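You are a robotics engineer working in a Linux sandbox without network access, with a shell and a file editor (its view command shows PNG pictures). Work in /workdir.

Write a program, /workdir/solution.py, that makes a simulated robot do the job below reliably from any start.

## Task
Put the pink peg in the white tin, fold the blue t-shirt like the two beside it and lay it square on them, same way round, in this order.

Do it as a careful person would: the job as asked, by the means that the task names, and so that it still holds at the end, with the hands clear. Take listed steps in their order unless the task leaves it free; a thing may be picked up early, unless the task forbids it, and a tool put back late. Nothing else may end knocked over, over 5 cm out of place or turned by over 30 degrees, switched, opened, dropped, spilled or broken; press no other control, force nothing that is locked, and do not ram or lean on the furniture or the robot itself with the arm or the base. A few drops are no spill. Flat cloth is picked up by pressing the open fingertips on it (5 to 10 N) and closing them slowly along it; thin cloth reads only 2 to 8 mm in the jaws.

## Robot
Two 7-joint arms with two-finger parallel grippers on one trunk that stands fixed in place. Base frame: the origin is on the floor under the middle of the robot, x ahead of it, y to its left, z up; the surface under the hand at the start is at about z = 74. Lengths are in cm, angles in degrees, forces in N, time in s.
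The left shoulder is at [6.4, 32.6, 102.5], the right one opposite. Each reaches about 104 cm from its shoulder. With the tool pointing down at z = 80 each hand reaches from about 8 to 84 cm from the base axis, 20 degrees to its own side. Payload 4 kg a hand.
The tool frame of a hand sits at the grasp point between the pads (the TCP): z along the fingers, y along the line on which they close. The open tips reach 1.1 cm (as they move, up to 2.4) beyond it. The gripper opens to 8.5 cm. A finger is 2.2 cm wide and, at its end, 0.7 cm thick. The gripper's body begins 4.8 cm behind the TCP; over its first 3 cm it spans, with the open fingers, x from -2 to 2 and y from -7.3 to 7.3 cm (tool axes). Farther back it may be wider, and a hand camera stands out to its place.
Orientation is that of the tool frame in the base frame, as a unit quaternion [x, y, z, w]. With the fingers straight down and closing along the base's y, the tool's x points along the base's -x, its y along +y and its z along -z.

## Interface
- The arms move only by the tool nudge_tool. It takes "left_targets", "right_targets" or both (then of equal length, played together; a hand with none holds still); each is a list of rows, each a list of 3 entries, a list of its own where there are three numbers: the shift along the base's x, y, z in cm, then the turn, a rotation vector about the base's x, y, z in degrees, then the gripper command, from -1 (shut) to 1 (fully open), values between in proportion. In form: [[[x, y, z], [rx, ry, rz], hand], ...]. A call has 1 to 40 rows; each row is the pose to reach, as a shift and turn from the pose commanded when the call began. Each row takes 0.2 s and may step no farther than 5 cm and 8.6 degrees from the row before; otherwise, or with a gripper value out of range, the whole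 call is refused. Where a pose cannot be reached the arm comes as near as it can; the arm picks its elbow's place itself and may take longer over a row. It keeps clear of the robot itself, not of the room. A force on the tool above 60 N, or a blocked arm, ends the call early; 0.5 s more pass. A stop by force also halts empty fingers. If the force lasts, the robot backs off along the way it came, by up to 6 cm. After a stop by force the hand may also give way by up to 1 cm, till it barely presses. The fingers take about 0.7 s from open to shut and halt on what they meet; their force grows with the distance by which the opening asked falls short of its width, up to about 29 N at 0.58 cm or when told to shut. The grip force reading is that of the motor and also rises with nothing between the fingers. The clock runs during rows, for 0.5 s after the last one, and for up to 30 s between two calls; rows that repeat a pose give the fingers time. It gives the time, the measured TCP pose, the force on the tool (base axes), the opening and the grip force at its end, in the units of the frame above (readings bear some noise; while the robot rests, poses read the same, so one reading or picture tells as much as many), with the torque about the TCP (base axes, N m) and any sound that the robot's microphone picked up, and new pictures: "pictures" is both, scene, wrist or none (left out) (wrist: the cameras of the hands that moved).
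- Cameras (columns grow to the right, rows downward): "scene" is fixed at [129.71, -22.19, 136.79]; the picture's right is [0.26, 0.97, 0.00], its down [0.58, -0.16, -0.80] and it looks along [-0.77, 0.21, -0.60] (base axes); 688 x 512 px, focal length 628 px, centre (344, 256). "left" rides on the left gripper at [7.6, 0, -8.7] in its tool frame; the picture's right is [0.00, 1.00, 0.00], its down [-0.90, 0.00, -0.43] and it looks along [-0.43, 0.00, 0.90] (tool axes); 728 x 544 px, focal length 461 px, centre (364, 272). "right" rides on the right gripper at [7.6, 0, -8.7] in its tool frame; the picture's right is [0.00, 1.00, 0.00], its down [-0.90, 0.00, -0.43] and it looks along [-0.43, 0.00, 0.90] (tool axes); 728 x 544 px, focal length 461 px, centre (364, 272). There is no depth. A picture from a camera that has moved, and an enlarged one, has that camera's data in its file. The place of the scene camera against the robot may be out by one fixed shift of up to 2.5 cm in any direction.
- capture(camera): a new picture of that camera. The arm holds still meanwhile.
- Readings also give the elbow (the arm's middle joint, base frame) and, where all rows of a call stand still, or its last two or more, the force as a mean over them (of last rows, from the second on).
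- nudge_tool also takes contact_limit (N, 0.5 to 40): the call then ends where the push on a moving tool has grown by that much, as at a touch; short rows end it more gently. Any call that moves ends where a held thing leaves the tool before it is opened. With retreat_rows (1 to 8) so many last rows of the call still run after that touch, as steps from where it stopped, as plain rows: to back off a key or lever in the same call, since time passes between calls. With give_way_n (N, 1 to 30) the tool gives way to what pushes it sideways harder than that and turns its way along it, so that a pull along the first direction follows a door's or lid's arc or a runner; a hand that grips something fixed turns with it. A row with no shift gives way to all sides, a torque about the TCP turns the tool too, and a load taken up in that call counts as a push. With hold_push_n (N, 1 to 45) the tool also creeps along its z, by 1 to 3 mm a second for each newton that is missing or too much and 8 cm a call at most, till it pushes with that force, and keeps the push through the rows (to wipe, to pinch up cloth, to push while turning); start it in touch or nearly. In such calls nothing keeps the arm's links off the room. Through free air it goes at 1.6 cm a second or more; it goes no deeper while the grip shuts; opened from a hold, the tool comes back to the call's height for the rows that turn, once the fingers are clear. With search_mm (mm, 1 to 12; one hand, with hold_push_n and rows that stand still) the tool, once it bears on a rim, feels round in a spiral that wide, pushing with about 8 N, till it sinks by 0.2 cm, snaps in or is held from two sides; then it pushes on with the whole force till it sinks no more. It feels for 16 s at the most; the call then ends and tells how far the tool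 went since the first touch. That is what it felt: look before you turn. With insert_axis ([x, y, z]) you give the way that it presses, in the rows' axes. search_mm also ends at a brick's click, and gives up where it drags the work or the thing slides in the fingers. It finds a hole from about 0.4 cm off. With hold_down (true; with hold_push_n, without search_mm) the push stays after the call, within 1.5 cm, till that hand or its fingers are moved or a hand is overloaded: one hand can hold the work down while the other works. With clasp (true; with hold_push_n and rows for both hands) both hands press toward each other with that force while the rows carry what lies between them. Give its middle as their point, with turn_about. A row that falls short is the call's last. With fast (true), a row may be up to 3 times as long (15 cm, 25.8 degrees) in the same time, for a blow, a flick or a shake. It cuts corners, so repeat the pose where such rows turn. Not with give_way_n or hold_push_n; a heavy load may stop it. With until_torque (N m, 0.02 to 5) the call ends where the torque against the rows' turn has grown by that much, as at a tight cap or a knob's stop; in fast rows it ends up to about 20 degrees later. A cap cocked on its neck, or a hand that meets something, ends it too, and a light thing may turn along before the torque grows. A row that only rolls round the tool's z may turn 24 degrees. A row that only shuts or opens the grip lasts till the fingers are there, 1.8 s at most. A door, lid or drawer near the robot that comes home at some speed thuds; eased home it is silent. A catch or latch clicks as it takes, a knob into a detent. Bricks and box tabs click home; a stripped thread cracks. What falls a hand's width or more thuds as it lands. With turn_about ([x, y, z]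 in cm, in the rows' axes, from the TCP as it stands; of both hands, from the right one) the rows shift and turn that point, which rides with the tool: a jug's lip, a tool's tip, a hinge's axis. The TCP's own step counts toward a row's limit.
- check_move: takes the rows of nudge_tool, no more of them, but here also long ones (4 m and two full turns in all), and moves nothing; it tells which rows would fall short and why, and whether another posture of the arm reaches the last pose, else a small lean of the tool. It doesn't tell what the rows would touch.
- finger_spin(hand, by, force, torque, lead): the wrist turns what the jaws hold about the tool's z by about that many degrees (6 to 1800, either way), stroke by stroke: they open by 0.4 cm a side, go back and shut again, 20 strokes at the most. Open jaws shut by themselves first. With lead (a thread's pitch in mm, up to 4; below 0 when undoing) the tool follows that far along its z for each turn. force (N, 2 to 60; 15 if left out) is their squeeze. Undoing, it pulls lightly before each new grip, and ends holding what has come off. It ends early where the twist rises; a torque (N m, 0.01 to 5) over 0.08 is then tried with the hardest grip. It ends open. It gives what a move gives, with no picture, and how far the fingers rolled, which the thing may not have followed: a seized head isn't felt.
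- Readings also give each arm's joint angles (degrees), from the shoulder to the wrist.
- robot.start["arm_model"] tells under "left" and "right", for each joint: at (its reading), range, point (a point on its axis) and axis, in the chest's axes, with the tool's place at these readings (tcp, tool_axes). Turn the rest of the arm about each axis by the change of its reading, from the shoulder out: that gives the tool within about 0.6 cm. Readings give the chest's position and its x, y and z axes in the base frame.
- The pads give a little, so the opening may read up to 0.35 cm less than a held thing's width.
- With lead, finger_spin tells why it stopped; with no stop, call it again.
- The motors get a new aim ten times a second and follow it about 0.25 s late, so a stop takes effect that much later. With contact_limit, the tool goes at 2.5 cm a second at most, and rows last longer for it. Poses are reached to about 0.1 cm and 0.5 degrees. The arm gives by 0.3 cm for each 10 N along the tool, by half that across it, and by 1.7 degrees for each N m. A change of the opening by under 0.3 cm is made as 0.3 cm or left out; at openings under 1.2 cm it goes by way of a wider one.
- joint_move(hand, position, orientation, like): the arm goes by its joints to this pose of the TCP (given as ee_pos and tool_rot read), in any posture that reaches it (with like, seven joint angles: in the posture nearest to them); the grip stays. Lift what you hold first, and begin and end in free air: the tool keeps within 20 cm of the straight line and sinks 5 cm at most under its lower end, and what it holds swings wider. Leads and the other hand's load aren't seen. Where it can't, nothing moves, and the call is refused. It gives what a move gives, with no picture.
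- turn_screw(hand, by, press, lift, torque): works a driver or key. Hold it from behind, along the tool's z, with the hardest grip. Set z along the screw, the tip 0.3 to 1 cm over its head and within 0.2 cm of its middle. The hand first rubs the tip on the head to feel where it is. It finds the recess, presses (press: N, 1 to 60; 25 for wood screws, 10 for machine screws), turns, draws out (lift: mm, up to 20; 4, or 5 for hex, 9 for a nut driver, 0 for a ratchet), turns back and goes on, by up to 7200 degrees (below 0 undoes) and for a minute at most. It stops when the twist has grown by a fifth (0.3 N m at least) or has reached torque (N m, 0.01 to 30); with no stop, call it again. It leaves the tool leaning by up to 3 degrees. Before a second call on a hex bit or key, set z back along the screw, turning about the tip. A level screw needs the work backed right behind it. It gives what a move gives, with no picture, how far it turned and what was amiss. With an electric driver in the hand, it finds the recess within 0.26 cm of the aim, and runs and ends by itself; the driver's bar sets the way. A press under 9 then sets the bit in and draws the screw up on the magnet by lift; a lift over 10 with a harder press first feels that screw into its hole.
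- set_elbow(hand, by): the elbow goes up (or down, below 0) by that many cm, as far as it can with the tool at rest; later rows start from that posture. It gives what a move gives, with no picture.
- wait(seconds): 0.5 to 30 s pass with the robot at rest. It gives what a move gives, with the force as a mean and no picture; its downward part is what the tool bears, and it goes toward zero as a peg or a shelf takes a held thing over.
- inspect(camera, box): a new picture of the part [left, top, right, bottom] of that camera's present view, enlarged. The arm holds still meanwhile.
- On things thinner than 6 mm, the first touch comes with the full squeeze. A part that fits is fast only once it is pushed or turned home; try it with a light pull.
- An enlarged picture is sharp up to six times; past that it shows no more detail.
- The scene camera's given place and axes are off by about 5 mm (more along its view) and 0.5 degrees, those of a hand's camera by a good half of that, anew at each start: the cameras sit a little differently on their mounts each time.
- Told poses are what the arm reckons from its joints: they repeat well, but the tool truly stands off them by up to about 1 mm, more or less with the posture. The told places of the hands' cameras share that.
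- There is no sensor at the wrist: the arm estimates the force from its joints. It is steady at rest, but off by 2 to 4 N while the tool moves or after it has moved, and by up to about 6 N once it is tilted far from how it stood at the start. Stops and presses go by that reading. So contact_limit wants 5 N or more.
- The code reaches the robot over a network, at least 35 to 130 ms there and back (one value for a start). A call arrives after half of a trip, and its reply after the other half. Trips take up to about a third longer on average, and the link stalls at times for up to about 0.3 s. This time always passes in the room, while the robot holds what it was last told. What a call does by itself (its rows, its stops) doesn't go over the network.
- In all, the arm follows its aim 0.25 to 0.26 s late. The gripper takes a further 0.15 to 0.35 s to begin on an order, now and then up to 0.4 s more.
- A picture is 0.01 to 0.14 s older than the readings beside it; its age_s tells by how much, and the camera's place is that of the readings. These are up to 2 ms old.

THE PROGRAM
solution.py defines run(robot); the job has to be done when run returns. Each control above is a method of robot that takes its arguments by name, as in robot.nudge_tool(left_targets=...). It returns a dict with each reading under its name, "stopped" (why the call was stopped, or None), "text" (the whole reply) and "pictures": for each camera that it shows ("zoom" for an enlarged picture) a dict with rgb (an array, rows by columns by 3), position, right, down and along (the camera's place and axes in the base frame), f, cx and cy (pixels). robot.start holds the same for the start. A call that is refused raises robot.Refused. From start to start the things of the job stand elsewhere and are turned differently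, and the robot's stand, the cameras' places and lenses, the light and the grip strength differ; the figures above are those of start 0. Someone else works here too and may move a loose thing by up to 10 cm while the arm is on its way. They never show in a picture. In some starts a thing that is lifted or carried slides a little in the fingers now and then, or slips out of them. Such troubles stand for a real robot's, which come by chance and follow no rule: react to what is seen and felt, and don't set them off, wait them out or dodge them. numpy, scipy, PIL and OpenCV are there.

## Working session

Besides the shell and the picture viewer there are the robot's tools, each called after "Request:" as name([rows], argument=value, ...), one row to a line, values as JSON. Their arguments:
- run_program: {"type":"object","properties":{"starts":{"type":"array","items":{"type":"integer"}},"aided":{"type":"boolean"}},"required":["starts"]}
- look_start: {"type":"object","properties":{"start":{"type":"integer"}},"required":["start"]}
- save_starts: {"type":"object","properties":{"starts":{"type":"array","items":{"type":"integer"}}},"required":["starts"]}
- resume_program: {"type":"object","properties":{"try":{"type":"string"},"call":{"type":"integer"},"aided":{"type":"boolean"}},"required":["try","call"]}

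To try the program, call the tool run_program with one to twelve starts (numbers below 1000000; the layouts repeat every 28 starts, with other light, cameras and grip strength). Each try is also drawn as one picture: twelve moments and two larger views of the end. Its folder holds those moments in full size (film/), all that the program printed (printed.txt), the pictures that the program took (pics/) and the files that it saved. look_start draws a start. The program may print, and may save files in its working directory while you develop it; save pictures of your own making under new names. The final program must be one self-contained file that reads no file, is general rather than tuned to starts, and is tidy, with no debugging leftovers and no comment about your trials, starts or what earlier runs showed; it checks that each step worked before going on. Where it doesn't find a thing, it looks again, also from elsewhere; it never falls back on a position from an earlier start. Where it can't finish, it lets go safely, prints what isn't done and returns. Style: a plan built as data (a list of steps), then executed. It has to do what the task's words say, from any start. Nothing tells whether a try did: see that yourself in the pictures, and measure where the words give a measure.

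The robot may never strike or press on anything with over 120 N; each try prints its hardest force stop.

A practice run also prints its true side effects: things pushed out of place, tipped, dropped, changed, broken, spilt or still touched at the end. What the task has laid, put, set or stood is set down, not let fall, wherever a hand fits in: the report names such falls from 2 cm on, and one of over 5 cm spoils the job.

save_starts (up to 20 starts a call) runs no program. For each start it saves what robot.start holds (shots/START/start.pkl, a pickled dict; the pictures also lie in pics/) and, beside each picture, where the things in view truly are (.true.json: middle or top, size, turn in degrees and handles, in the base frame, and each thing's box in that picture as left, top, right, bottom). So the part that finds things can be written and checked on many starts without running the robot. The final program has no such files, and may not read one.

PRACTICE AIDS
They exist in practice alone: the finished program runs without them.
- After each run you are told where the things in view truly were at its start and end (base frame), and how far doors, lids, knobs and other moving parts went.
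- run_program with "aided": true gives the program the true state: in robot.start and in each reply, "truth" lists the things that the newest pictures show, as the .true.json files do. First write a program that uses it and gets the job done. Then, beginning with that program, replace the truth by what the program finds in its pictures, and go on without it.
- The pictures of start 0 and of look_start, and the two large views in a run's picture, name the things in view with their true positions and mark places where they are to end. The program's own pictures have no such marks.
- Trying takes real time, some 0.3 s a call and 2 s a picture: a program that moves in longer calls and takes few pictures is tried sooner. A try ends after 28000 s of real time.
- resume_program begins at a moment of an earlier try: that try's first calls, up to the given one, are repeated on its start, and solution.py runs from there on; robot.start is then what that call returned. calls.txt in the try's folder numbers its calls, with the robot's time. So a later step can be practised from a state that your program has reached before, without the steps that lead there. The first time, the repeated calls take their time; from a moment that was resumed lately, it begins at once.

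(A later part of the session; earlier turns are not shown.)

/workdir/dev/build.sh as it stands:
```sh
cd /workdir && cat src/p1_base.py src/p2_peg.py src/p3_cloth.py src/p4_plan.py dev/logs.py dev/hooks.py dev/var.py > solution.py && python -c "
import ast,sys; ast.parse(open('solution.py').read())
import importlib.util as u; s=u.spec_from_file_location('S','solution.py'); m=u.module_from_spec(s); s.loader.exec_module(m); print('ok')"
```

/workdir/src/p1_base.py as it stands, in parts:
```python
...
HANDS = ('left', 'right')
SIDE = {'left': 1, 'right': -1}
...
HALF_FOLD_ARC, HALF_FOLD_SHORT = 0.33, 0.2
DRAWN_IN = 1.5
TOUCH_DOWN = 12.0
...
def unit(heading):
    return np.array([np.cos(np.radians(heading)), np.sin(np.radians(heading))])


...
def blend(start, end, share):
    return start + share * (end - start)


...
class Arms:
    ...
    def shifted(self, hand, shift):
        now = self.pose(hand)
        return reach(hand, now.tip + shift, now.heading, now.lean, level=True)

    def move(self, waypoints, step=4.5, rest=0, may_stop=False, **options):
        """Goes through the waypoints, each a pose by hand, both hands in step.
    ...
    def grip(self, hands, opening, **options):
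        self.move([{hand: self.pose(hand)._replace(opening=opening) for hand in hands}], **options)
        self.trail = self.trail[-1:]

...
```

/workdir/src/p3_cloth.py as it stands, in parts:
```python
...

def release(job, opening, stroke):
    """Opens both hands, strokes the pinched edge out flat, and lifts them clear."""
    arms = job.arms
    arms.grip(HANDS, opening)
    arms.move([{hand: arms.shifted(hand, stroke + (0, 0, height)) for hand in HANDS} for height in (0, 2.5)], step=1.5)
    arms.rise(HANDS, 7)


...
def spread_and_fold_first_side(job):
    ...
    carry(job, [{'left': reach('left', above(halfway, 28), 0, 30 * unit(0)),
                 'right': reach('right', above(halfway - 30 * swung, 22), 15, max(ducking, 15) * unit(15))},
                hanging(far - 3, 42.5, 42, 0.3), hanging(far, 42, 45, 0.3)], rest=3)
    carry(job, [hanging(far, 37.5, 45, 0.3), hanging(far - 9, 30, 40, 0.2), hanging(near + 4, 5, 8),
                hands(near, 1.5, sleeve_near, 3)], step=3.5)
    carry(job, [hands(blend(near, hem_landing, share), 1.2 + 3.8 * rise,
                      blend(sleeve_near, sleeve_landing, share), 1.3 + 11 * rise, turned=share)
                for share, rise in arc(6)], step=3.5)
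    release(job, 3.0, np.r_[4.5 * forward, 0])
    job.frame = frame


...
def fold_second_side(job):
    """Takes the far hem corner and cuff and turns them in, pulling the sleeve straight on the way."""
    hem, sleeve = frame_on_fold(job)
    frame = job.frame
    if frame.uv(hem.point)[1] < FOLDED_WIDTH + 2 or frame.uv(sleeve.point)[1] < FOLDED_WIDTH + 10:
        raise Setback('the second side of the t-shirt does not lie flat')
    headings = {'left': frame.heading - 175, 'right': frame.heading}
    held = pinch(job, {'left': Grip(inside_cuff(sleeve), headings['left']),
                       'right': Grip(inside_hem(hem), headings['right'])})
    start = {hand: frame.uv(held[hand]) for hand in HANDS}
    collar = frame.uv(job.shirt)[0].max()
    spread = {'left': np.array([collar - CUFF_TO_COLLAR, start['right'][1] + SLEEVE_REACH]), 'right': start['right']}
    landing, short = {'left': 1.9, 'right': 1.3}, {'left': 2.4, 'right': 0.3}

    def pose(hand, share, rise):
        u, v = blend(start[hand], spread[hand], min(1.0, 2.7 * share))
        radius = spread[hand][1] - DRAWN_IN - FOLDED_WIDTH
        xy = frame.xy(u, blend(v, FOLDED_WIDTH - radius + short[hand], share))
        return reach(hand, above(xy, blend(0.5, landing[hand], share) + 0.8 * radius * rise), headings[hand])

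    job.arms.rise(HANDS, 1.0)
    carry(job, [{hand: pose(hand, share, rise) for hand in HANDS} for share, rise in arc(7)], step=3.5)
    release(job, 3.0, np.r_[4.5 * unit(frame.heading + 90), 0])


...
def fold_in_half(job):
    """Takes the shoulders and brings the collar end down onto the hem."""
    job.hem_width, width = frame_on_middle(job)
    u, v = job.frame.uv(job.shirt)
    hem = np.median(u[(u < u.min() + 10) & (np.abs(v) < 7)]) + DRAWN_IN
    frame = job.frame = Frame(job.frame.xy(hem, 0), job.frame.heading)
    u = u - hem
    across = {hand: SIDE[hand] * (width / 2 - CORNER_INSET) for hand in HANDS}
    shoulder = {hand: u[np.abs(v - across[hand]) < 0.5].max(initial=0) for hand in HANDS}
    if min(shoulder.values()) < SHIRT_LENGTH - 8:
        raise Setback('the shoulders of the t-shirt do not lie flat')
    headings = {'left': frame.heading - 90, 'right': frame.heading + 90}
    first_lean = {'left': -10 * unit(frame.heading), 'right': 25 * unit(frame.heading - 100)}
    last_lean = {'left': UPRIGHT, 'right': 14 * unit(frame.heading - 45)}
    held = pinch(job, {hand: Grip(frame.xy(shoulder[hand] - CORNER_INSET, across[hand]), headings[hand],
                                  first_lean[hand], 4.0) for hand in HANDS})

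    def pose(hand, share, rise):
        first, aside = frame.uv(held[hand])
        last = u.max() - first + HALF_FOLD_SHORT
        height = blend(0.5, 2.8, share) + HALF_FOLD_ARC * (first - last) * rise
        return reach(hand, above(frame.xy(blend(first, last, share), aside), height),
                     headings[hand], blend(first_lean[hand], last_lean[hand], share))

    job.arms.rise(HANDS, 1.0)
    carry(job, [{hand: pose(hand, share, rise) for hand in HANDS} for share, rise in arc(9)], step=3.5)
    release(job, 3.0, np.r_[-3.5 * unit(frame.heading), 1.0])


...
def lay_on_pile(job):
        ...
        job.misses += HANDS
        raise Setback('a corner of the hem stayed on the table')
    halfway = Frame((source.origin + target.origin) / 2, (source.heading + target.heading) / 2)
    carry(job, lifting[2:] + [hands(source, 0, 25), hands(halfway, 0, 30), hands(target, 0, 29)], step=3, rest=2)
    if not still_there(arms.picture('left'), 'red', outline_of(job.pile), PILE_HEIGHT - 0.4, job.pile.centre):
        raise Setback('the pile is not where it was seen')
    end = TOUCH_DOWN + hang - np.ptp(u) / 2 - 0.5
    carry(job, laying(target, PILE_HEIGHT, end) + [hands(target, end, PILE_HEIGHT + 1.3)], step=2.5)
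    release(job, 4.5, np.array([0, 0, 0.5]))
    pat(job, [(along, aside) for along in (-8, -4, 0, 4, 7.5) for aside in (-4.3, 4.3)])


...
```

View /workdir/view/a.png

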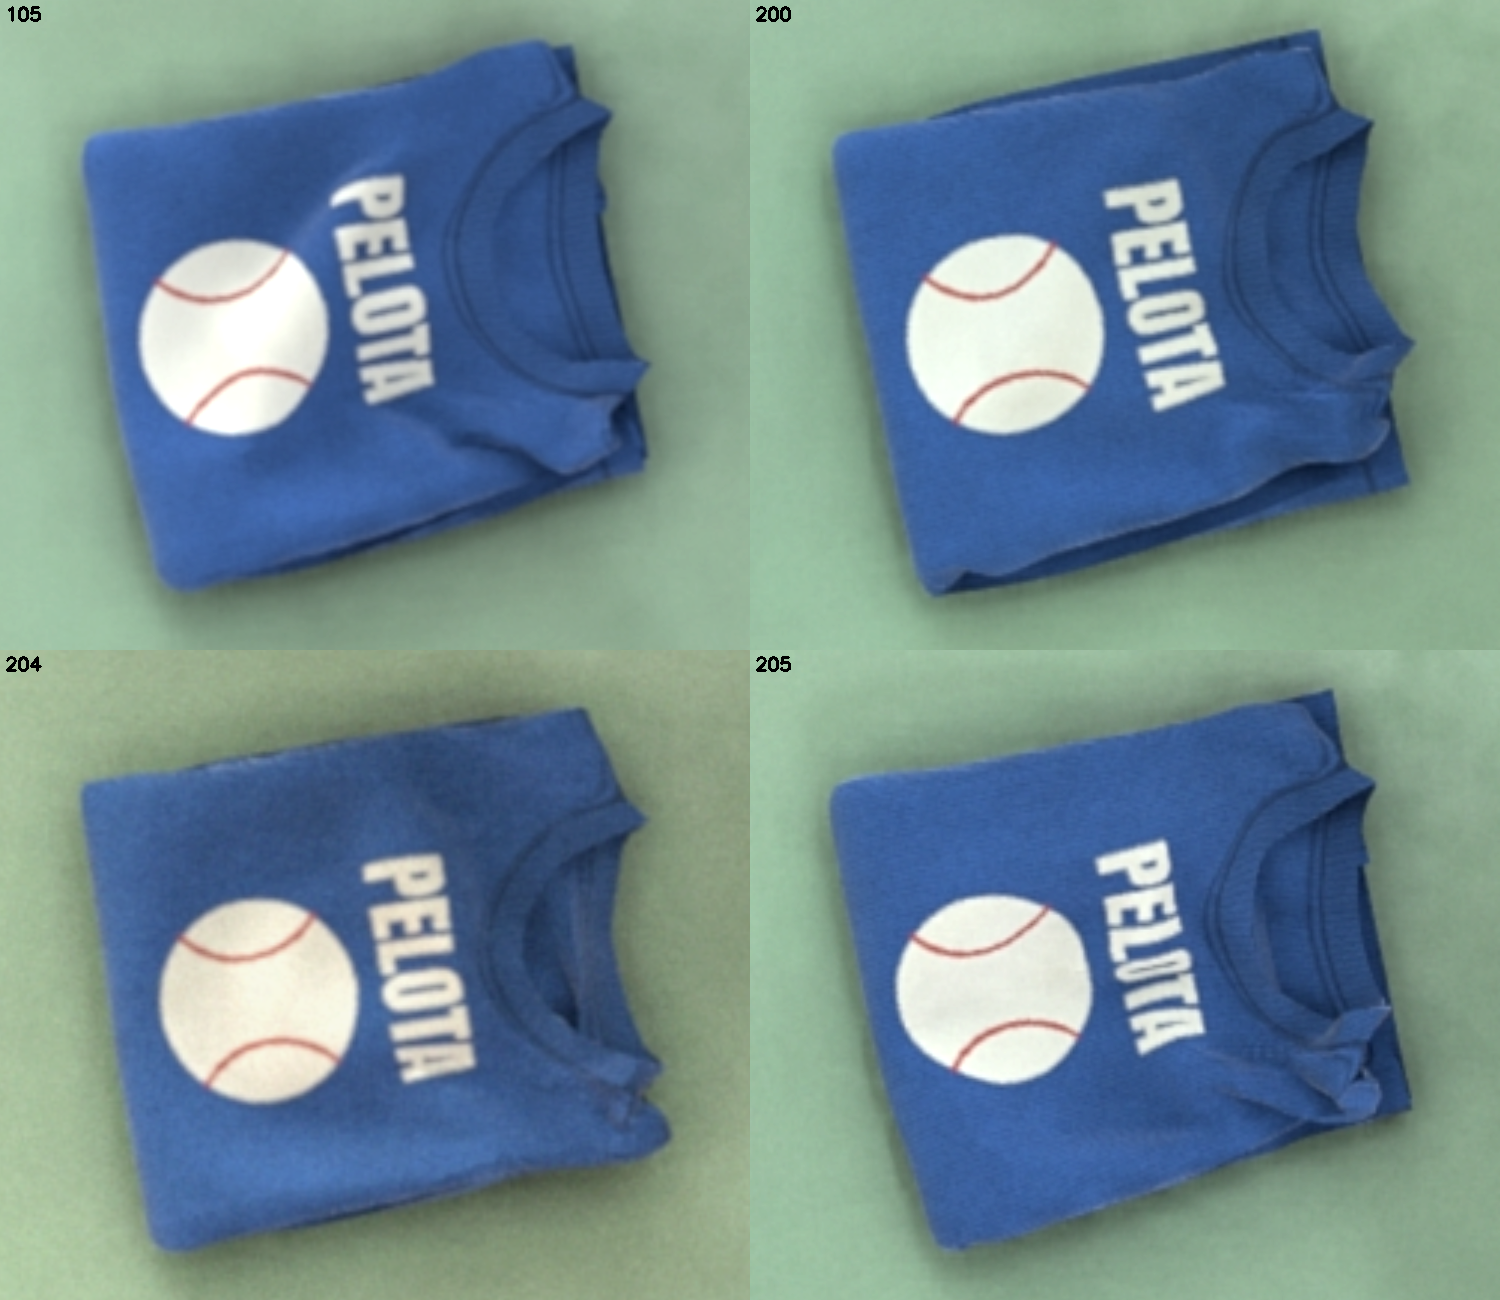

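```bash
cd /workdir && python - <<'E'
p='src/p3_cloth.py'; s=open(p).read()
s=s.replace('''def release(job, opening, stroke):
    """Opens both hands, strokes the pinched edge out flat, and lifts them clear."""
    arms = job.arms
    arms.grip(HANDS, opening)
    arms.move([{hand: arms.shifted(hand, stroke + (0, 0, height)) for hand in HANDS} for height in (0, 2.5)], step=1.5)
''','''def release(job, opening, strokes):
    """Opens both hands, strokes the pinched edge out flat, and lifts them clear."""
    arms = job.arms
    arms.grip(HANDS, opening)
    arms.move([{hand: arms.shifted(hand, strokes[hand] + (0, 0, height)) for hand in HANDS} for height in (0, 2.5)],
              step=1.5)
''')
s=s.replace("release(job, 3.0, np.r_[4.5 * forward, 0])","release(job, 3.0, dict.fromkeys(HANDS, np.r_[4.5 * forward, 0]))")
s=s.replace("release(job, 3.0, np.r_[4.5 * unit(frame.heading + 90), 0])","release(job, 3.0, dict.fromkeys(HANDS, np.r_[4.5 * unit(frame.heading + 90), 0]))")
s=s.replace("release(job, 4.5, np.array([0, 0, 0.5]))","release(job, 4.5, dict.fromkeys(HANDS, np.array([0, 0, 0.5])))")
s=s.replace("release(job, 3.0, np.r_[-3.5 * unit(frame.heading), 1.0])","release(job, 3.0, {hand: np.r_[-3.5 * unit(frame.heading + STROKE_TURN[hand]), STROKE_UP[hand]] for hand in HANDS})")
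s=s.replace("""        height = blend(0.5, 2.8, share) + HALF""","""        aside += SIDE[hand] * SHOULDER_SPREAD[hand] * min(1.0, 2 * share)
        height = blend(0.5, 2.8, share) + HALF""")
open(p,'w').write(s)
p='src/p1_base.py'; s=open(p).read()
s=s.replace("DRAWN_IN = 1.5","SHOULDER_SPREAD = {'left': 0.0, 'right': 0.0}\nSTROKE_TURN = {'left': 0.0, 'right': 0.0}\nSTROKE_UP = {'left': 1.0, 'right': 1.0}\nDRAWN_IN = 1.5")
open(p,'w').write(s)
E
cat > dev/var.py <<'E'
A_=dict(SHOULDER_SPREAD=dict(left=.2,right=.9))
B_=dict(SHOULDER_SPREAD=dict(left=.2,right=.6),STROKE_TURN=dict(left=0,right=-35),STROKE_UP=dict(left=1,right=.3))
VAR={205:A_,105:A_,200:A_,204:A_,178:A_,112:A_,233:B_,161:B_,228:B_,232:B_,150:B_,140:B_}
E
sh dev/build.sh; python -c "
import numpy as np
u=lambda h:np.array([np.cos(np.radians(h)),np.sin(np.radians(h))])
print(-3.5*u(103),-3.5*u(103-35))"
```

```text
ok
[ 0.78732869 -3.41029523] [-1.31112308 -3.24514349]
```

Request:
run_program(starts=[205,105,200,204,178,112,233,161,228,232,150,140], aided=true)

```text
start 205: the program ran to its end; ended at 267 s after 127 calls; force stops 0; side effects: none; picture: runs/035_start205/film.png
truly, at the start (base frame, cm): pink peg middle [44.4, 35.5, 74.7], turned 174.0 degrees; pelota tin top [72.2, -24.5, 74.4], turned -90.0 degrees; blue t-shirt middle [54.5, 13.2, 75.0], its own corners (two of the hem, then the upper outer ends) [[48.0, 26.4, 74.2], [37.0, 6.6, 74.2], [59.7, -9.6, 74.3], [55.5, 31.4, 74.1]], the middle of its top edge [71.2, 14.3, 74.2], 58% lying open; folded red t-shirt middle [52.1, -25.1, 77.1], turned -86.0 degrees; folded yellow t-shirt middle [53.3, -24.5, 75.0], turned -89.0 degrees; wing nut middle [49.0, 56.3, 75.2], turned -90.0 degrees; wing nut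 middle [43.5, 56.3, 75.2], turned -90.0 degrees; wing nut middle [54.5, 56.3, 75.2], turned -90.0 degrees; buffer middle [37.9, 56.7, 74.6], turned -90.0 degrees
truly, at the end (base frame, cm): pink peg middle [71.8, -24.6, 75.1], turned -90.0 degrees; pelota tin top [72.2, -24.5, 74.4], turned -90.0 degrees; blue t-shirt middle [51.3, -24.9, 79.5], its own corners (two of the hem, then the upper outer ends) [[58.6, -22.3, 79.0], [58.0, -24.9, 78.8], [53.4, -20.5, 81.5], [51.8, -20.4, 80.3]], the middle of its top edge [61.5, -24.8, 78.3], 26% lying open; folded red t-shirt middle [52.1, -25.1, 77.1], turned -86.0 degrees; folded yellow t-shirt middle [53.3, -24.5, 75.0], turned -89.0 degrees
Done: the peg is in the tin and the folded t-shirt lies on the pile.

start 105: the program ran to its end; ended at 265 s after 127 calls; force stops 0; side effects: none; picture: runs/035_start105/film.png
truly, at the start (base frame, cm): pink peg middle [56.2, 29.8, 74.7], turned -163.0 degrees; pelota tin top [77.2, -34.5, 74.4], turned -90.0 degrees; blue t-shirt middle [64.1, 1.5, 75.0], its own corners (two of the hem, then the upper outer ends) [[56.5, 14.1, 74.2], [47.2, -6.5, 74.2], [71.2, -20.8, 74.3], [63.5, 19.7, 74.1]], the middle of its top edge [80.6, 4.0, 74.2], 58% lying open; folded red t-shirt middle [55.3, -35.6, 77.1], turned -85.0 degrees; folded yellow t-shirt middle [56.5, -34.8, 75.0], turned -88.0 degrees; wing nut middle [48.5, 46.3, 75.2], turned -90.0 degrees; wing nut middle [54.0, 46.3, 75.2], turned -90.0 degrees; buffer middle [42.9, 46.7, 74.6], turned -90.0 degrees; wing nut middle [59.5, 46.3, 75.2], turned -90.0 degrees; buffer middle [37.7, 46.7, 74.6], turned -90.0 degrees; buffer middle [32.5, 46.7, 74.6], turned -90.0 degrees;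 white tin middle [77.2, -34.5, 75.5], turned -90.0 degrees
truly, at the end (base frame, cm): pink peg middle [76.8, -34.4, 75.1], turned -93.0 degrees; pelota tin top [77.2, -34.5, 74.4], turned -90.0 degrees; blue t-shirt middle [54.4, -35.8, 79.5], its own corners (two of the hem, then the upper outer ends) [[63.3, -30.1, 79.1], [61.6, -36.3, 78.7], [55.3, -31.3, 80.2], [55.6, -34.4, 78.7]], the middle of its top edge [64.2, -33.8, 78.3], 25% lying open; wing nut middle [48.5, 46.3, 75.2], turned -90.0 degrees; wing nut middle [54.0, 46.3, 75.2], turned -90.0 degrees; buffer middle [42.9, 46.7, 74.6], turned -90.0 degrees; buffer middle [37.7, 46.7, 74.6], turned -90.0 degrees; wing nut middle [59.5, 46.3, 75.2], turned -90.0 degrees; buffer middle [32.5, 46.7, 74.6], turned -90.0 degrees; bearing ring middle [37.5, 59.0, 75.0], turned -90.0 degrees; drum head middle [57.5, 60.0, 75.1], turned -90.0 degrees; folded red t-shirt middle [55.3, -35.6, 77.1], turned -85.0 degrees; folded yellow t-shirt middle [56.5, -34.8, 75.0], turned -88.0 degrees
Done: the peg is in the tin and the folded t-shirt lies on the pile.

start 200: the program ran to its end; ended at 291 s after 141 calls; force stops 0; side effects: none; picture: runs/035_start200/film.png
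truly, at the start (base frame, cm): pink peg middle [53.3, 32.2, 74.7], turned -61.0 degrees; pelota tin top [77.2, -29.5, 74.4], turned -90.0 degrees; blue t-shirt middle [70.3, 8.1, 75.0], its own corners (two of the hem, then the upper outer ends) [[64.1, 21.5, 74.2], [52.7, 1.9, 74.2], [75.1, -14.8, 74.3], [71.7, 26.3, 74.1]], the middle of its top edge [87.0, 8.9, 74.2], 58% lying open; folded red t-shirt middle [54.7, -27.6, 77.1], turned -88.0 degrees; folded yellow t-shirt middle [55.7, -27.1, 75.0], turned -90.0 degrees; wing nut middle [48.5, 51.3, 75.2], turned -90.0 degrees; wing nut middle [54.0, 51.3, 75.2], turned -90.0 degrees; buffer middle [42.9, 51.7, 74.6], turned -90.0 degrees; wing nut middle [59.5, 51.3, 75.2], turned -90.0 degrees; buffer middle [37.7, 51.7, 74.6], turned -90.0 degrees
truly, at the end (base frame, cm): pink peg middle [77.0, -29.4, 75.1], turned 90.0 degrees; pelota tin top [77.2, -29.5, 74.4], turned -90.0 degrees; blue t-shirt middle [53.8, -27.2, 79.3], its own corners (two of the hem, then the upper outer ends) [[61.9, -25.6, 79.2], [60.7, -27.3, 78.8], [56.3, -22.1, 80.6], [56.0, -25.7, 78.9]], the middle of its top edge [64.1, -28.0, 78.3], 26% lying open; wing nut middle [48.5, 51.3, 75.2], turned -90.0 degrees; wing nut middle [54.0, 51.3, 75.2], turned -90.0 degrees; wing nut middle [59.5, 51.3, 75.2], turned -90.0 degrees; folded red t-shirt middle [54.7, -27.6, 77.1], turned -88.0 degrees; folded yellow t-shirt middle [55.7, -27.1, 75.0], turned -90.0 degrees
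Setback: the fingers did not close on the peg
Done: the peg is in the tin and the folded t-shirt lies on the pile.

start 204: the program ran to its end; ended at 264 s after 129 calls; force stops 0; side effects: none; picture: runs/035_start204/film.png
truly, at the start (base frame, cm): pink peg middle [51.4, 27.6, 74.7], turned 28.0 degrees; pelota tin top [77.2, -29.5, 74.4], turned -90.0 degrees; blue t-shirt middle [66.3, 7.9, 75.0], its own corners (two of the hem, then the upper outer ends) [[59.5, 20.9, 74.2], [49.0, 0.8, 74.2], [72.1, -14.8, 74.3], [66.9, 26.0, 74.1]], the middle of its top edge [83.0, 9.4, 74.2], 58% lying open; folded red t-shirt middle [56.9, -30.0, 77.1], turned -88.0 degrees; folded yellow t-shirt middle [57.9, -29.5, 75.0], turned -90.0 degrees; wing nut middle [48.5, 51.3, 75.2], turned -90.0 degrees; wing nut middle [54.0, 51.3, 75.2], turned -90.0 degrees; buffer middle [42.9, 51.7, 74.6], turned -90.0 degrees; white tin middle [77.2, -29.5, 75.5], turned -90.0 degrees; buffer middle [37.7, 51.7, 74.6], turned -90.0 degrees; wing nut middle [59.5, 51.3, 75.2], turned -90.0 degrees
truly, at the end (base frame, cm): pink peg middle [77.3, -29.9, 75.1], turned 90.0 degrees; pelota tin top [77.2, -29.5, 74.4], turned -90.0 degrees; blue t-shirt middle [55.9, -29.4, 79.4], its own corners (two of the hem, then the upper outer ends) [[63.6, -28.1, 79.2], [63.7, -32.7, 78.7], [58.3, -23.4, 79.9], [55.7, -25.5, 79.0]], the middle of its top edge [66.2, -29.0, 78.3], 25% lying open; folded red t-shirt middle [56.9, -30.0, 77.1], turned -88.0 degrees; folded yellow t-shirt middle [57.9, -29.5, 75.0], turned -90.0 degrees
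Done: the peg is in the tin and the folded t-shirt lies on the pile.

start 178: the program ran to its end; ended at 272 s after 127 calls; force stops 0; side effects: none; picture: runs/035_start178/film.png
truly, at the start (base frame, cm): pink peg middle [49.7, 26.2, 74.7], turned 93.0 degrees; pelota tin top [77.2, -29.5, 74.4], turned -90.0 degrees; blue t-shirt middle [59.8, 6.2, 75.0], its own corners (two of the hem, then the upper outer ends) [[51.5, 18.4, 74.2], [43.3, -2.7, 74.2], [68.1, -15.7, 74.3], [58.3, 24.3, 74.1]], the middle of its top edge [76.1, 9.5, 74.2], 58% lying open; folded red t-shirt middle [56.0, -31.0, 77.1], turned -77.0 degrees; folded yellow t-shirt middle [57.0, -29.7, 75.0], turned -80.0 degrees; white tin middle [77.2, -29.5, 75.5], turned -90.0 degrees
truly, at the end (base frame, cm): pink peg middle [77.1, -29.5, 75.1], turned -91.0 degrees; pelota tin top [77.2, -29.5, 74.4], turned -90.0 degrees; blue t-shirt middle [55.8, -31.0, 79.4], its own corners (two of the hem, then the upper outer ends) [[63.1, -26.8, 79.1], [62.9, -29.7, 78.9], [56.0, -25.8, 80.6], [58.8, -34.1, 79.4]], the middle of its top edge [65.8, -28.5, 78.3], 26% lying open; folded red t-shirt middle [56.0, -30.9, 77.1], turned -77.0 degrees; folded yellow t-shirt middle [57.0, -29.7, 75.0], turned -80.0 degrees
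Done: the peg is in the tin and the folded t-shirt lies on the pile.

start 112: the program ran to its end; ended at 274 s after 129 calls; force stops 0; side effects: none; picture: runs/035_start112/film.png
truly, at the start (base frame, cm): pink peg middle [51.6, 33.5, 74.7], turned -164.0 degrees; pelota tin top [77.2, -29.5, 74.4], turned -90.0 degrees; blue t-shirt middle [68.8, 7.7, 75.0], its own corners (two of the hem, then the upper outer ends) [[61.5, 20.6, 74.2], [51.6, 0.2, 74.2], [75.3, -14.8, 74.3], [68.7, 25.9, 74.1]], the middle of its top edge [85.3, 9.8, 74.2], 58% lying open; wing nut middle [54.0, 51.3, 75.2], turned -90.0 degrees; folded red t-shirt middle [54.2, -27.7, 77.1], turned -91.0 degrees; wing nut middle [59.5, 51.3, 75.2], turned -90.0 degrees; wing nut middle [48.5, 51.3, 75.2], turned -90.0 degrees; folded yellow t-shirt middle [55.2, -27.5, 75.0], turned -94.0 degrees; drum head middle [57.5, 65.0, 75.1], turned -90.0 degrees; white tin middle [77.2, -29.5, 75.5], turned -90.0 degrees
truly, at the end (base frame, cm): pink peg middle [77.2, -29.2, 75.1], turned -91.0 degrees; pelota tin top [77.2, -29.5, 74.4], turned -90.0 degrees; blue t-shirt middle [53.0, -27.2, 79.4], its own corners (two of the hem, then the upper outer ends) [[61.7, -24.6, 78.9], [58.5, -31.8, 78.6], [57.0, -22.8, 81.0], [55.3, -28.4, 78.6]], the middle of its top edge [62.6, -27.5, 78.3], 26% lying open; wing nut middle [48.5, 51.3, 75.2], turned -90.0 degrees; wing nut middle [54.0, 51.3, 75.2], turned -90.0 degrees; wing nut middle [59.5, 51.3, 75.2], turned -90.0 degrees; folded red t-shirt middle [54.2, -27.7, 77.1], turned -91.0 degrees; folded yellow t-shirt middle [55.2, -27.5, 75.0], turned -94.0 degrees
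Done: the peg is in the tin and the folded t-shirt lies on the pile.

start 233: the program ran to its end; ended at 295 s after 144 calls; force stops 0; side effects: none; picture: runs/035_start233/film.png
truly, at the start (base frame, cm): pink peg middle [44.4, 35.5, 74.7], turned 174.0 degrees; pelota tin top [72.2, -24.5, 74.4], turned -90.0 degrees; blue t-shirt middle [54.5, 13.2, 75.0], its own corners (two of the hem, then the upper outer ends) [[48.0, 26.4, 74.2], [37.0, 6.6, 74.2], [59.7, -9.6, 74.3], [55.5, 31.4, 74.1]], the middle of its top edge [71.2, 14.3, 74.2], 58% lying open; folded red t-shirt middle [52.1, -25.1, 77.1], turned -86.0 degrees; folded yellow t-shirt middle [53.3, -24.5, 75.0], turned -89.0 degrees; wing nut middle [49.0, 56.3, 75.2], turned -90.0 degrees; wing nut middle [43.5, 56.3, 75.2], turned -90.0 degrees; wing nut middle [54.5, 56.3, 75.2], turned -90.0 degrees; buffer middle [37.9, 56.7, 74.6], turned -90.0 degrees; buffer middle [32.7, 56.7, 74.6], turned -90.0 degrees; white tin middle [72.2, -24.5, 75.5], turned -90.0 degrees; buffer middle [27.5, 56.7, 74.6], turned -90.0 degrees
truly, at the end (base frame, cm): pink peg middle [72.0, -24.3, 75.1], turned -90.0 degrees; pelota tin top [72.2, -24.5, 74.4], turned -90.0 degrees; blue t-shirt middle [51.9, -25.0, 79.4], its own corners (two of the hem, then the upper outer ends) [[60.0, -22.1, 79.2], [59.3, -25.2, 78.8], [54.0, -18.9, 80.6], [55.1, -29.0, 79.6]], the middle of its top edge [61.0, -26.3, 78.3], 25% lying open; wing nut middle [49.0, 56.3, 75.2], turned -90.0 degrees; wing nut middle [43.5, 56.3, 75.2], turned -90.0 degrees; wing nut middle [54.5, 56.3, 75.2], turned -90.0 degrees; buffer middle [37.9, 56.7, 74.6], turned -90.0 degrees; buffer middle [32.7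, 56.7, 74.6], turned -90.0 degrees; buffer middle [27.5, 56.7, 74.6], turned -90.0 degrees; folded red t-shirt middle [52.1, -25.1, 77.1], turned -86.0 degrees; folded yellow t-shirt middle [53.3, -24.5, 75.0], turned -89.0 degrees
Setback: a pinch took too little cloth
Done: the peg is in the tin and the folded t-shirt lies on the pile.

start 161: the program ran to its end; ended at 273 s after 127 calls; force stops 0; side effects: none; picture: runs/035_start161/film.png
truly, at the start (base frame, cm): pink peg middle [56.2, 29.8, 74.7], turned -163.0 degrees; pelota tin top [77.2, -34.5, 74.4], turned -90.0 degrees; blue t-shirt middle [64.1, 1.5, 75.0], its own corners (two of the hem, then the upper outer ends) [[56.5, 14.1, 74.2], [47.2, -6.5, 74.2], [71.2, -20.8, 74.3], [63.5, 19.7, 74.1]], the middle of its top edge [80.6, 4.0, 74.2], 58% lying open; folded red t-shirt middle [55.3, -35.6, 77.1], turned -85.0 degrees; folded yellow t-shirt middle [56.5, -34.8, 75.0], turned -88.0 degrees; wing nut middle [48.5, 46.3, 75.2], turned -90.0 degrees; wing nut middle [54.0, 46.3, 75.2], turned -90.0 degrees; buffer middle [42.9, 46.7, 74.6], turned -90.0 degrees; wing nut middle [59.5, 46.3, 75.2], turned -90.0 degrees; buffer middle [37.7, 46.7, 74.6], turned -90.0 degrees; buffer middle [32.5, 46.7, 74.6], turned -90.0 degrees; white tin middle [77.2, -34.5, 75.5], turned -90.0 degrees; bearing ring middle [37.5, 59.0, 75.0], turned -90.0 degrees; drum head middle [57.5, 60.0, 75.1], turned -90.0 degrees
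truly, at the end (base frame, cm): pink peg middle [77.0, -34.0, 75.1], turned -90.0 degrees; pelota tin top [77.2, -34.5, 74.4], turned -90.0 degrees; blue t-shirt middle [53.9, -35.3, 79.4], its own corners (two of the hem, then the upper outer ends) [[61.0, -33.2, 79.3], [60.4, -34.8, 78.7], [56.1, -29.8, 80.7], [53.8, -31.6, 79.0]], the middle of its top edge [64.2, -34.7, 78.3], 25% lying open; wing nut middle [48.5, 46.3, 75.2], turned -90.0 degrees; wing nut middle [54.0, 46.3, 75.2], turned -90.0 degrees; buffer middle [42.9, 46.7, 74.6], turned -90.0 degrees; buffer middle [37.7, 46.7, 74.6], turned -90.0 degrees; wing nut middle [59.5, 46.3, 75.2], turned -90.0 degrees; buffer middle [32.5, 46.7, 74.6], turned -90.0 degrees; bearing ring middle [37.5, 59.0, 75.0], turned -90.0 degrees; drum head middle [57.5, 60.0, 75.1], turned -90.0 degrees; folded red t-shirt middle [55.3, -35.6, 77.1], turned -85.0 degrees; folded yellow t-shirt middle [56.5, -34.8, 75.0], turned -88.0 degrees
Done: the peg is in the tin and the folded t-shirt lies on the pile.

start 228: the program ran to its end; ended at 262 s after 129 calls; force stops 0; side effects: none; picture: runs/035_start228/film.png
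truly, at the start (base frame, cm): pink peg middle [53.3, 32.2, 74.7], turned -61.0 degrees; pelota tin top [77.2, -29.5, 74.4], turned -90.0 degrees; blue t-shirt middle [70.3, 8.2, 75.0], its own corners (two of the hem, then the upper outer ends) [[64.1, 21.5, 74.2], [52.7, 1.9, 74.2], [75.2, -14.7, 74.3], [71.6, 26.3, 74.1]], the middle of its top edge [87.0, 9.0, 74.2], 58% lying open; folded red t-shirt middle [54.7, -27.6, 77.1], turned -88.0 degrees; folded yellow t-shirt middle [55.7, -27.1, 75.0], turned -90.0 degrees; white tin middle [77.2, -29.5, 75.5], turned -90.0 degrees; wing nut middle [48.5, 51.3, 75.2], turned -90.0 degrees; wing nut middle [54.0, 51.3, 75.2], turned -90.0 degrees; wing nut middle [59.5, 51.3, 75.2], turned -90.0 degrees; buffer middle [42.9, 51.7, 74.6], turned -90.0 degrees; buffer middle [37.7, 51.7, 74.6], turned -90.0 degrees
truly, at the end (base frame, cm): pink peg middle [76.9, -29.5, 75.1], turned 91.0 degrees; pelota tin top [77.2, -29.5, 74.4], turned -90.0 degrees; blue t-shirt middle [54.2, -27.2, 79.4], its own corners (two of the hem, then the upper outer ends) [[61.9, -25.4, 79.1], [62.3, -27.5, 78.9], [55.0, -21.8, 80.7], [55.0, -22.6, 79.1]], the middle of its top edge [64.4, -26.7, 78.3], 26% lying open; wing nut middle [48.5, 51.3, 75.2], turned -90.0 degrees; wing nut middle [54.0, 51.3, 75.2], turned -90.0 degrees; buffer middle [42.9, 51.7, 74.6], turned -90.0 degrees; buffer middle [37.7, 51.7, 74.6], turned -90.0 degrees; wing nut middle [59.5, 51.3, 75.2], turned -90.0 degrees; buffer middle [32.5, 51.7, 74.6], turned -90.0 degrees; bearing ring middle [37.5, 64.0, 75.0], turned -90.0 degrees; folded red t-shirt middle [54.7, -27.6, 77.1], turned -88.0 degrees; drum head middle [57.5, 65.0, 75.1], turned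 -90.0 degrees; folded yellow t-shirt middle [55.7, -27.1, 75.0], turned -90.0 degrees
Done: the peg is in the tin and the folded t-shirt lies on the pile.

start 232: the program ran to its end; ended at 261 s after 129 calls; force stops 0; side effects: none; picture: runs/035_start232/film.png
truly, at the start (base frame, cm): pink peg middle [51.4, 27.6, 74.7], turned 28.0 degrees; pelota tin top [77.2, -29.5, 74.4], turned -90.0 degrees; blue t-shirt middle [66.3, 7.9, 75.0], its own corners (two of the hem, then the upper outer ends) [[59.5, 20.9, 74.2], [49.0, 0.8, 74.2], [72.1, -14.8, 74.3], [66.9, 26.0, 74.1]], the middle of its top edge [83.0, 9.4, 74.2], 58% lying open; folded red t-shirt middle [56.9, -30.0, 77.1], turned -88.0 degrees; folded yellow t-shirt middle [57.9, -29.5, 75.0], turned -90.0 degrees; white tin middle [77.2, -29.5, 75.5], turned -90.0 degrees
truly, at the end (base frame, cm): pink peg middle [76.9, -29.6, 75.1], turned 90.0 degrees; pelota tin top [77.2, -29.5, 74.4], turned -90.0 degrees; blue t-shirt middle [55.5, -29.6, 79.4], its own corners (two of the hem, then the upper outer ends) [[62.8, -28.3, 79.5], [63.1, -31.2, 78.8], [56.2, -24.0, 80.1], [53.9, -25.6, 79.1]], the middle of its top edge [66.0, -28.7, 78.3], 26% lying open; wing nut middle [48.5, 51.3, 75.2], turned -90.0 degrees; wing nut middle [54.0, 51.3, 75.2], turned -90.0 degrees; buffer middle [42.9, 51.7, 74.6], turned -90.0 degrees; buffer middle [37.7, 51.7, 74.6], turned -90.0 degrees; wing nut middle [59.5, 51.3, 75.2], turned -90.0 degrees; buffer middle [32.5, 51.7, 74.6], turned -90.0 degrees; bearing ring middle [37.5, 64.0, 75.0], turned -90.0 degrees; folded red t-shirt middle [56.9, -30.0, 77.1], turned -88.0 degrees; drum head middle [57.5, 65.0,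 75.1], turned -90.0 degrees; folded yellow t-shirt middle [57.9, -29.5, 75.0], turned -90.0 degrees
Done: the peg is in the tin and the folded t-shirt lies on the pile.

start 150: the program ran to its end; ended at 268 s after 127 calls; force stops 0; side effects: none; picture: runs/035_start150/film.png
truly, at the start (base frame, cm): pink peg middle [49.7, 26.2, 74.7], turned 93.0 degrees; pelota tin top [77.2, -29.5, 74.4], turned -90.0 degrees; blue t-shirt middle [59.8, 6.2, 75.0], its own corners (two of the hem, then the upper outer ends) [[51.5, 18.4, 74.2], [43.3, -2.7, 74.2], [68.1, -15.7, 74.3], [58.3, 24.3, 74.1]], the middle of its top edge [76.1, 9.5, 74.2], 58% lying open; folded red t-shirt middle [56.0, -31.0, 77.1], turned -77.0 degrees; folded yellow t-shirt middle [57.0, -29.7, 75.0], turned -80.0 degrees; wing nut middle [59.5, 51.3, 75.2], turned -90.0 degrees
truly, at the end (base frame, cm): pink peg middle [77.0, -29.2, 75.1], turned -89.0 degrees; pelota tin top [77.2, -29.5, 74.4], turned -90.0 degrees; blue t-shirt middle [55.2, -30.9, 79.4], its own corners (two of the hem, then the upper outer ends) [[62.6, -26.5, 78.9], [62.7, -30.4, 78.9], [56.0, -26.3, 80.8], [57.1, -33.6, 79.3]], the middle of its top edge [65.3, -29.5, 78.3], 26% lying open; folded red t-shirt middle [56.0, -31.0, 77.1], turned -77.0 degrees; folded yellow t-shirt middle [57.0, -29.7, 75.0], turned -80.0 degrees
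Done: the peg is in the tin and the folded t-shirt lies on the pile.

start 140: the program ran to its end; ended at 267 s after 129 calls; force stops 0; side effects: none; picture: runs/035_start140/film.png
truly, at the start (base frame, cm): pink peg middle [51.6, 33.4, 74.7], turned -164.0 degrees; pelota tin top [77.2, -29.5, 74.4], turned -90.0 degrees; blue t-shirt middle [68.8, 7.7, 75.0], its own corners (two of the hem, then the upper outer ends) [[61.5, 20.5, 74.2], [51.6, 0.1, 74.2], [75.3, -14.8, 74.3], [68.7, 25.9, 74.1]], the middle of its top edge [85.3, 9.7, 74.2], 58% lying open; folded red t-shirt middle [54.2, -27.7, 77.1], turned -91.0 degrees; folded yellow t-shirt middle [55.2, -27.5, 75.0], turned -94.0 degrees; wing nut middle [48.5, 51.3, 75.2], turned -90.0 degrees; wing nut middle [54.0, 51.3, 75.2], turned -90.0 degrees; buffer middle [42.9, 51.7, 74.6], turned -90.0 degrees; buffer middle [37.7, 51.7, 74.6], turned -90.0 degrees; wing nut middle [59.5, 51.3, 75.2], turned -90.0 degrees; buffer middle [32.5, 51.7, 74.6], turned -90.0 degrees
truly, at the end (base frame, cm): pink peg middle [77.4, -29.8, 75.1], turned -90.0 degrees; pelota tin top [77.2, -29.5, 74.4], turned -90.0 degrees; blue t-shirt middle [52.9, -27.8, 79.4], its own corners (two of the hem, then the upper outer ends) [[61.6, -27.1, 79.2], [61.0, -29.0, 78.8], [54.8, -22.2, 80.7], [55.9, -31.0, 79.0]], the middle of its top edge [63.4, -27.4, 78.5], 24% lying open; wing nut middle [48.5, 51.3, 75.2], turned -90.0 degrees; wing nut middle [54.0, 51.3, 75.2], turned -90.0 degrees; buffer middle [42.9, 51.7, 74.6], turned -90.0 degrees; buffer middle [37.7, 51.7, 74.6], turned -90.0 degrees; wing nut middle [59.5, 51.3, 75.2], turned -90.0 degrees; buffer middle [32.5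, 51.7, 74.6], turned -90.0 degrees; bearing ring middle [37.5, 64.0, 75.0], turned -90.0 degrees; folded red t-shirt middle [54.2, -27.7, 77.1], turned -91.0 degrees; drum head middle [57.5, 65.0, 75.1], turned -90.0 degrees; folded yellow t-shirt middle [55.2, -27.5, 75.0], turned -94.0 degrees
Done: the peg is in the tin and the folded t-shirt lies on the pile.
```

```bash
cd /workdir && python dev/sm.py 035 | grep -v -e 'c1 \[' -e 'c2 \[' | cut -c1-170; RES=.1 python dev/st.py 035 3 && cp view/a.png view/c.png; RES=.1 python dev/st.py 035 4
```

```text
# 105 {SHOULDER_SPREAD={left=0.2, right=0.9}}
   c3 [0.43, 0.35] z78.5 width [18.5 19.2] head 104.2 v -9.6 10.2 u -2.4 19.7 
   bites 8.0 8.0 held [[1.4, 6.8], [1.4, -6.8]] c4 [1.07, 0.75] z81.9 edges [-0.2 0.3 0.6 1. ] 
   z81.9 edges [-0.2 0.3 0.6 1. ] 
   TRUE centre [-0.9, 0.1] neck [9.0, -1.0] corners [[-9.2, -9.3], [-9.5, 9.3], [10.1, 7.3], [8.3, -9.4]] zc 79.5
# 112 {SHOULDER_SPREAD={left=0.2, right=0.9}}
   c3 [0.32, 0.44] z77.6 width [18.1 18.2] head 102.2 v -9.3 9.5 u -2.1 19.9 
   bites 7.6 5.1 held [[1.5, 6.7], [1.5, -7.5]] c4 [0.8, 0.76] z81.6 edges [0.6 0.1 1.3 0.2] 
   z81.6 edges [0.6 0. 1.3 0.2] 
   TRUE centre [-1.2, -0.5] neck [8.4, -0.3] corners [[-11.2, 8.4], [9.2, 8.6], [9.8, -8.9], [-9.8, -10.1]] zc 79.4
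# 140 {SHOULDER_SPREAD={left=0.2, right=0.6}, STROKE_TURN={left=0, right=-35}, STROKE_UP={left=1, right=0.3}}
   c3 [0.61, 0.4] z77.5 width [17.7 17.8] head 101.8 v -9.0 9.4 u -2.7 19.7 
   bites 8.0 8.0 held [[1.0, 6.3], [1.0, -6.3]] c4 [0.77, 0.72] z81.5 edges [ 0.1 0.2 -0.2 0.6] 
   z81.5 edges [ 0.1 0.1 -0.1 0.7] 
   TRUE centre [-1.3, 0.1] neck [9.2, -0.5] corners [[-10.7, -8.5], [-10.7, 9.1], [10.0, 7.1], [9.1, -8.6]] zc 79.4
# 150 {SHOULDER_SPREAD={left=0.2, right=0.6}, STROKE_TURN={left=0, right=-35}, STROKE_UP={left=1, right=0.3}}
   c3 [0.33, 0.35] z78.3 width [18.6 19.6] head 100.9 v -9.9 10.2 u -2.8 19.8 
   bites 8.0 7.2 held [[1.1, 6.8], [1.1, -7.1]] c4 [0.73, 0.79] z81.7 edges [-0.4 0.4 1.6 0.6] 
   z81.7 edges [-0.4 0.4 1.7 0.6] 
   TRUE centre [-0.8, -0.3] neck [9.4, 0.6] corners [[-9.5, -10.3], [-9.2, 9.3], [10.0, 8.5], [9.4, -8.9]] zc 79.4
# 161 {SHOULDER_SPREAD={left=0.2, right=0.6}, STROKE_TURN={left=0, right=-35}, STROKE_UP={left=1, right=0.3}}
   c3 [0.4, 0.32] z78.2 width [17.7 18.1] head 100.2 v -9.5 9.4 u -2.9 19.4 
   bites 8.0 7.4 held [[0.9, 6.3], [0.9, -6.5]] c4 [0.64, 0.8] z81.7 edges [ 0.5 -0.1 0.3 0.4] 
   z81.7 edges [ 0.5 -0.1 0.2 0.4] 
   TRUE centre [-1.4, -0.4] neck [8.9, -0.1] corners [[-10.7, -8.9], [-10.3, 9.0], [9.7, 7.6], [9.3, -8.6]] zc 79.4
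# 178 {SHOULDER_SPREAD={left=0.2, right=0.9}}
   c3 [0.43, 0.35] z78.1 width [18. 19.5] head 99.9 v -10.1 9.6 u -2.4 20.1 
   bites 8.0 8.0 held [[1.2, 6.5], [1.2, -6.5]] c4 [0.67, 0.93] z81.2 edges [-1. 0.6 0.7 1.3] 
   z81.2 edges [-1. 0.6 0.8 1.2] 
   TRUE centre [-0.2, 0.1] neck [10.1, -0.1] corners [[-10.0, -8.5], [-8.5, 10.1], [11.0, 7.6], [9.7, -8.8]] zc 79.4
# 200 {SHOULDER_SPREAD={left=0.2, right=0.9}}
   !! p1 SETBACK Setback('the fingers did not close on the peg')
   c3 [0.36, 0.32] z77.5 width [18.1 18.3] head 98.3 v -9.5 9.3 u -2.7 19.9 
   bites 8.0 7.7 held [[1.2, 6.6], [1.2, -6.7]] c4 [0.88, 0.8] z81.5 edges [0.2 0.4 0.9 0.2] 
   z81.5 edges [0.3 0.4 1. 0.2] 
   TRUE centre [-0.9, -0.4] neck [9.4, 0.7] corners [[-9.9, -10.0], [-11.0, 8.5], [8.9, 8.5], [9.9, -9.1]] zc 79.3
# 204 {SHOULDER_SPREAD={left=0.2, right=0.9}}
   c3 [0.45, 0.47] z78.0 width [17.7 17.9] head 100.2 v -9.3 9.2 u -2.5 20.0 
   bites 8.0 8.0 held [[1.4, 6.4], [1.4, -6.4]] c4 [0.65, 0.95] z81.3 edges [0.4 0.4 0.7 0.2] 
   z81.3 edges [0.4 0.4 0.6 0.2] 
   TRUE centre [-1.0, -0.6] neck [9.3, -0.7] corners [[-11.0, -8.7], [-9.3, 8.6], [10.4, 7.5], [8.6, -9.4]] zc 79.4
# 205 {SHOULDER_SPREAD={left=0.2, right=0.9}}
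   ! 24 p1 STOP stopped in row 4 (left hand): the force on the tool changed by as much as was asked; the commanded pose now lies on
   c3 [0.6, 0.43] z77.9 width [18.4 19.1] head 104.5 v -9.7 9.9 u -3.1 20.0 
   bites 8.0 8.0 held [[1.2, 6.7], [1.2, -6.7]] c4 [0.79, 1.0] z82.0 edges [-0. 0.2 1.2 0.4] 
   z82.0 edges [-0. 0.2 1.2 0.4] 
   TRUE centre [-0.8, -0.3] neck [9.4, 0.4] corners [[-8.8, -9.8], [-10.4, 8.8], [9.6, 8.6], [9.8, -9.1]] zc 79.5
# 228 {SHOULDER_SPREAD={left=0.2, right=0.6}, STROKE_TURN={left=0, right=-35}, STROKE_UP={left=1, right=0.3}}
   c3 [0.64, 0.4] z78.0 width [18.6 18.6] head 102.7 v -9.4 10.0 u -2.0 20.7 
   bites 7.8 8.0 held [[1.8, 6.9], [1.8, -6.8]] c4 [0.8, 0.84] z81.8 edges [-0.7 0.5 0.6 1. ] 
   z81.8 edges [-0.7 0.6 0.7 0.9] 
   TRUE centre [-0.5, -0.4] neck [9.7, -0.6] corners [[-9.9, -9.3], [-8.5, 9.8], [10.3, 7.6], [9.2, -9.8]] zc 79.4
# 232 {SHOULDER_SPREAD={left=0.2, right=0.6}, STROKE_TURN={left=0, right=-35}, STROKE_UP={left=1, right=0.3}}
   c3 [0.71, 0.41] z78.1 width [18.2 18.6] head 99.8 v -9.6 9.5 u -2.7 19.6 
   bites 8.0 8.0 held [[0.9, 6.6], [0.9, -6.6]] c4 [0.65, 0.88] z81.4 edges [0.3 0.1 0.9 1.1] 
   z81.4 edges [0.3 0.1 0.8 1.2] 
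   TRUE centre [-1.4, -0.4] neck [9.1, -1.0] corners [[-11.1, -8.7], [-9.7, 9.9], [10.0, 7.2], [8.9, -9.8]] zc 79.4
# 233 {SHOULDER_SPREAD={left=0.2, right=0.6}, STROKE_TURN={left=0, right=-35}, STROKE_UP={left=1, right=0.3}}
   c3 [0.2, 0.32] z78.8 width [18.8 19. ] head 101.6 v -9.6 9.9 u -1.0 19.9 
   !! c4 SETBACK Setback('a pinch took too little cloth')
   ! 111 c4 STOP stopped in row 1 (right hand): the force on the tool changed by as much as was asked; the commanded pose now lies o
   !! k4 CHECK FAILED k4
   bites 5.6 7.3 held [[1.5, 7.7], [1.5, -7.1]] c4 [0.44, 0.72] z77.9 edges [ -3.2 2.4 32.1 -27.1] z77.9 
   bites 8.0 7.0 held [[1.1, 6.1], [1.1, -6.4]] c4 [0.8, 0.72] z81.4 edges [-0.6 0.8 1.1 0.6] 
   z81.4 edges [-0.6 0.8 1.1 0.5] 
   TRUE centre [-0.2, -0.1] neck [8.8, 1.8] corners [[-7.8, -10.4], [-9.8, 9.0], [10.1, 8.9], [10.7, -7.8]] zc 79.4
```

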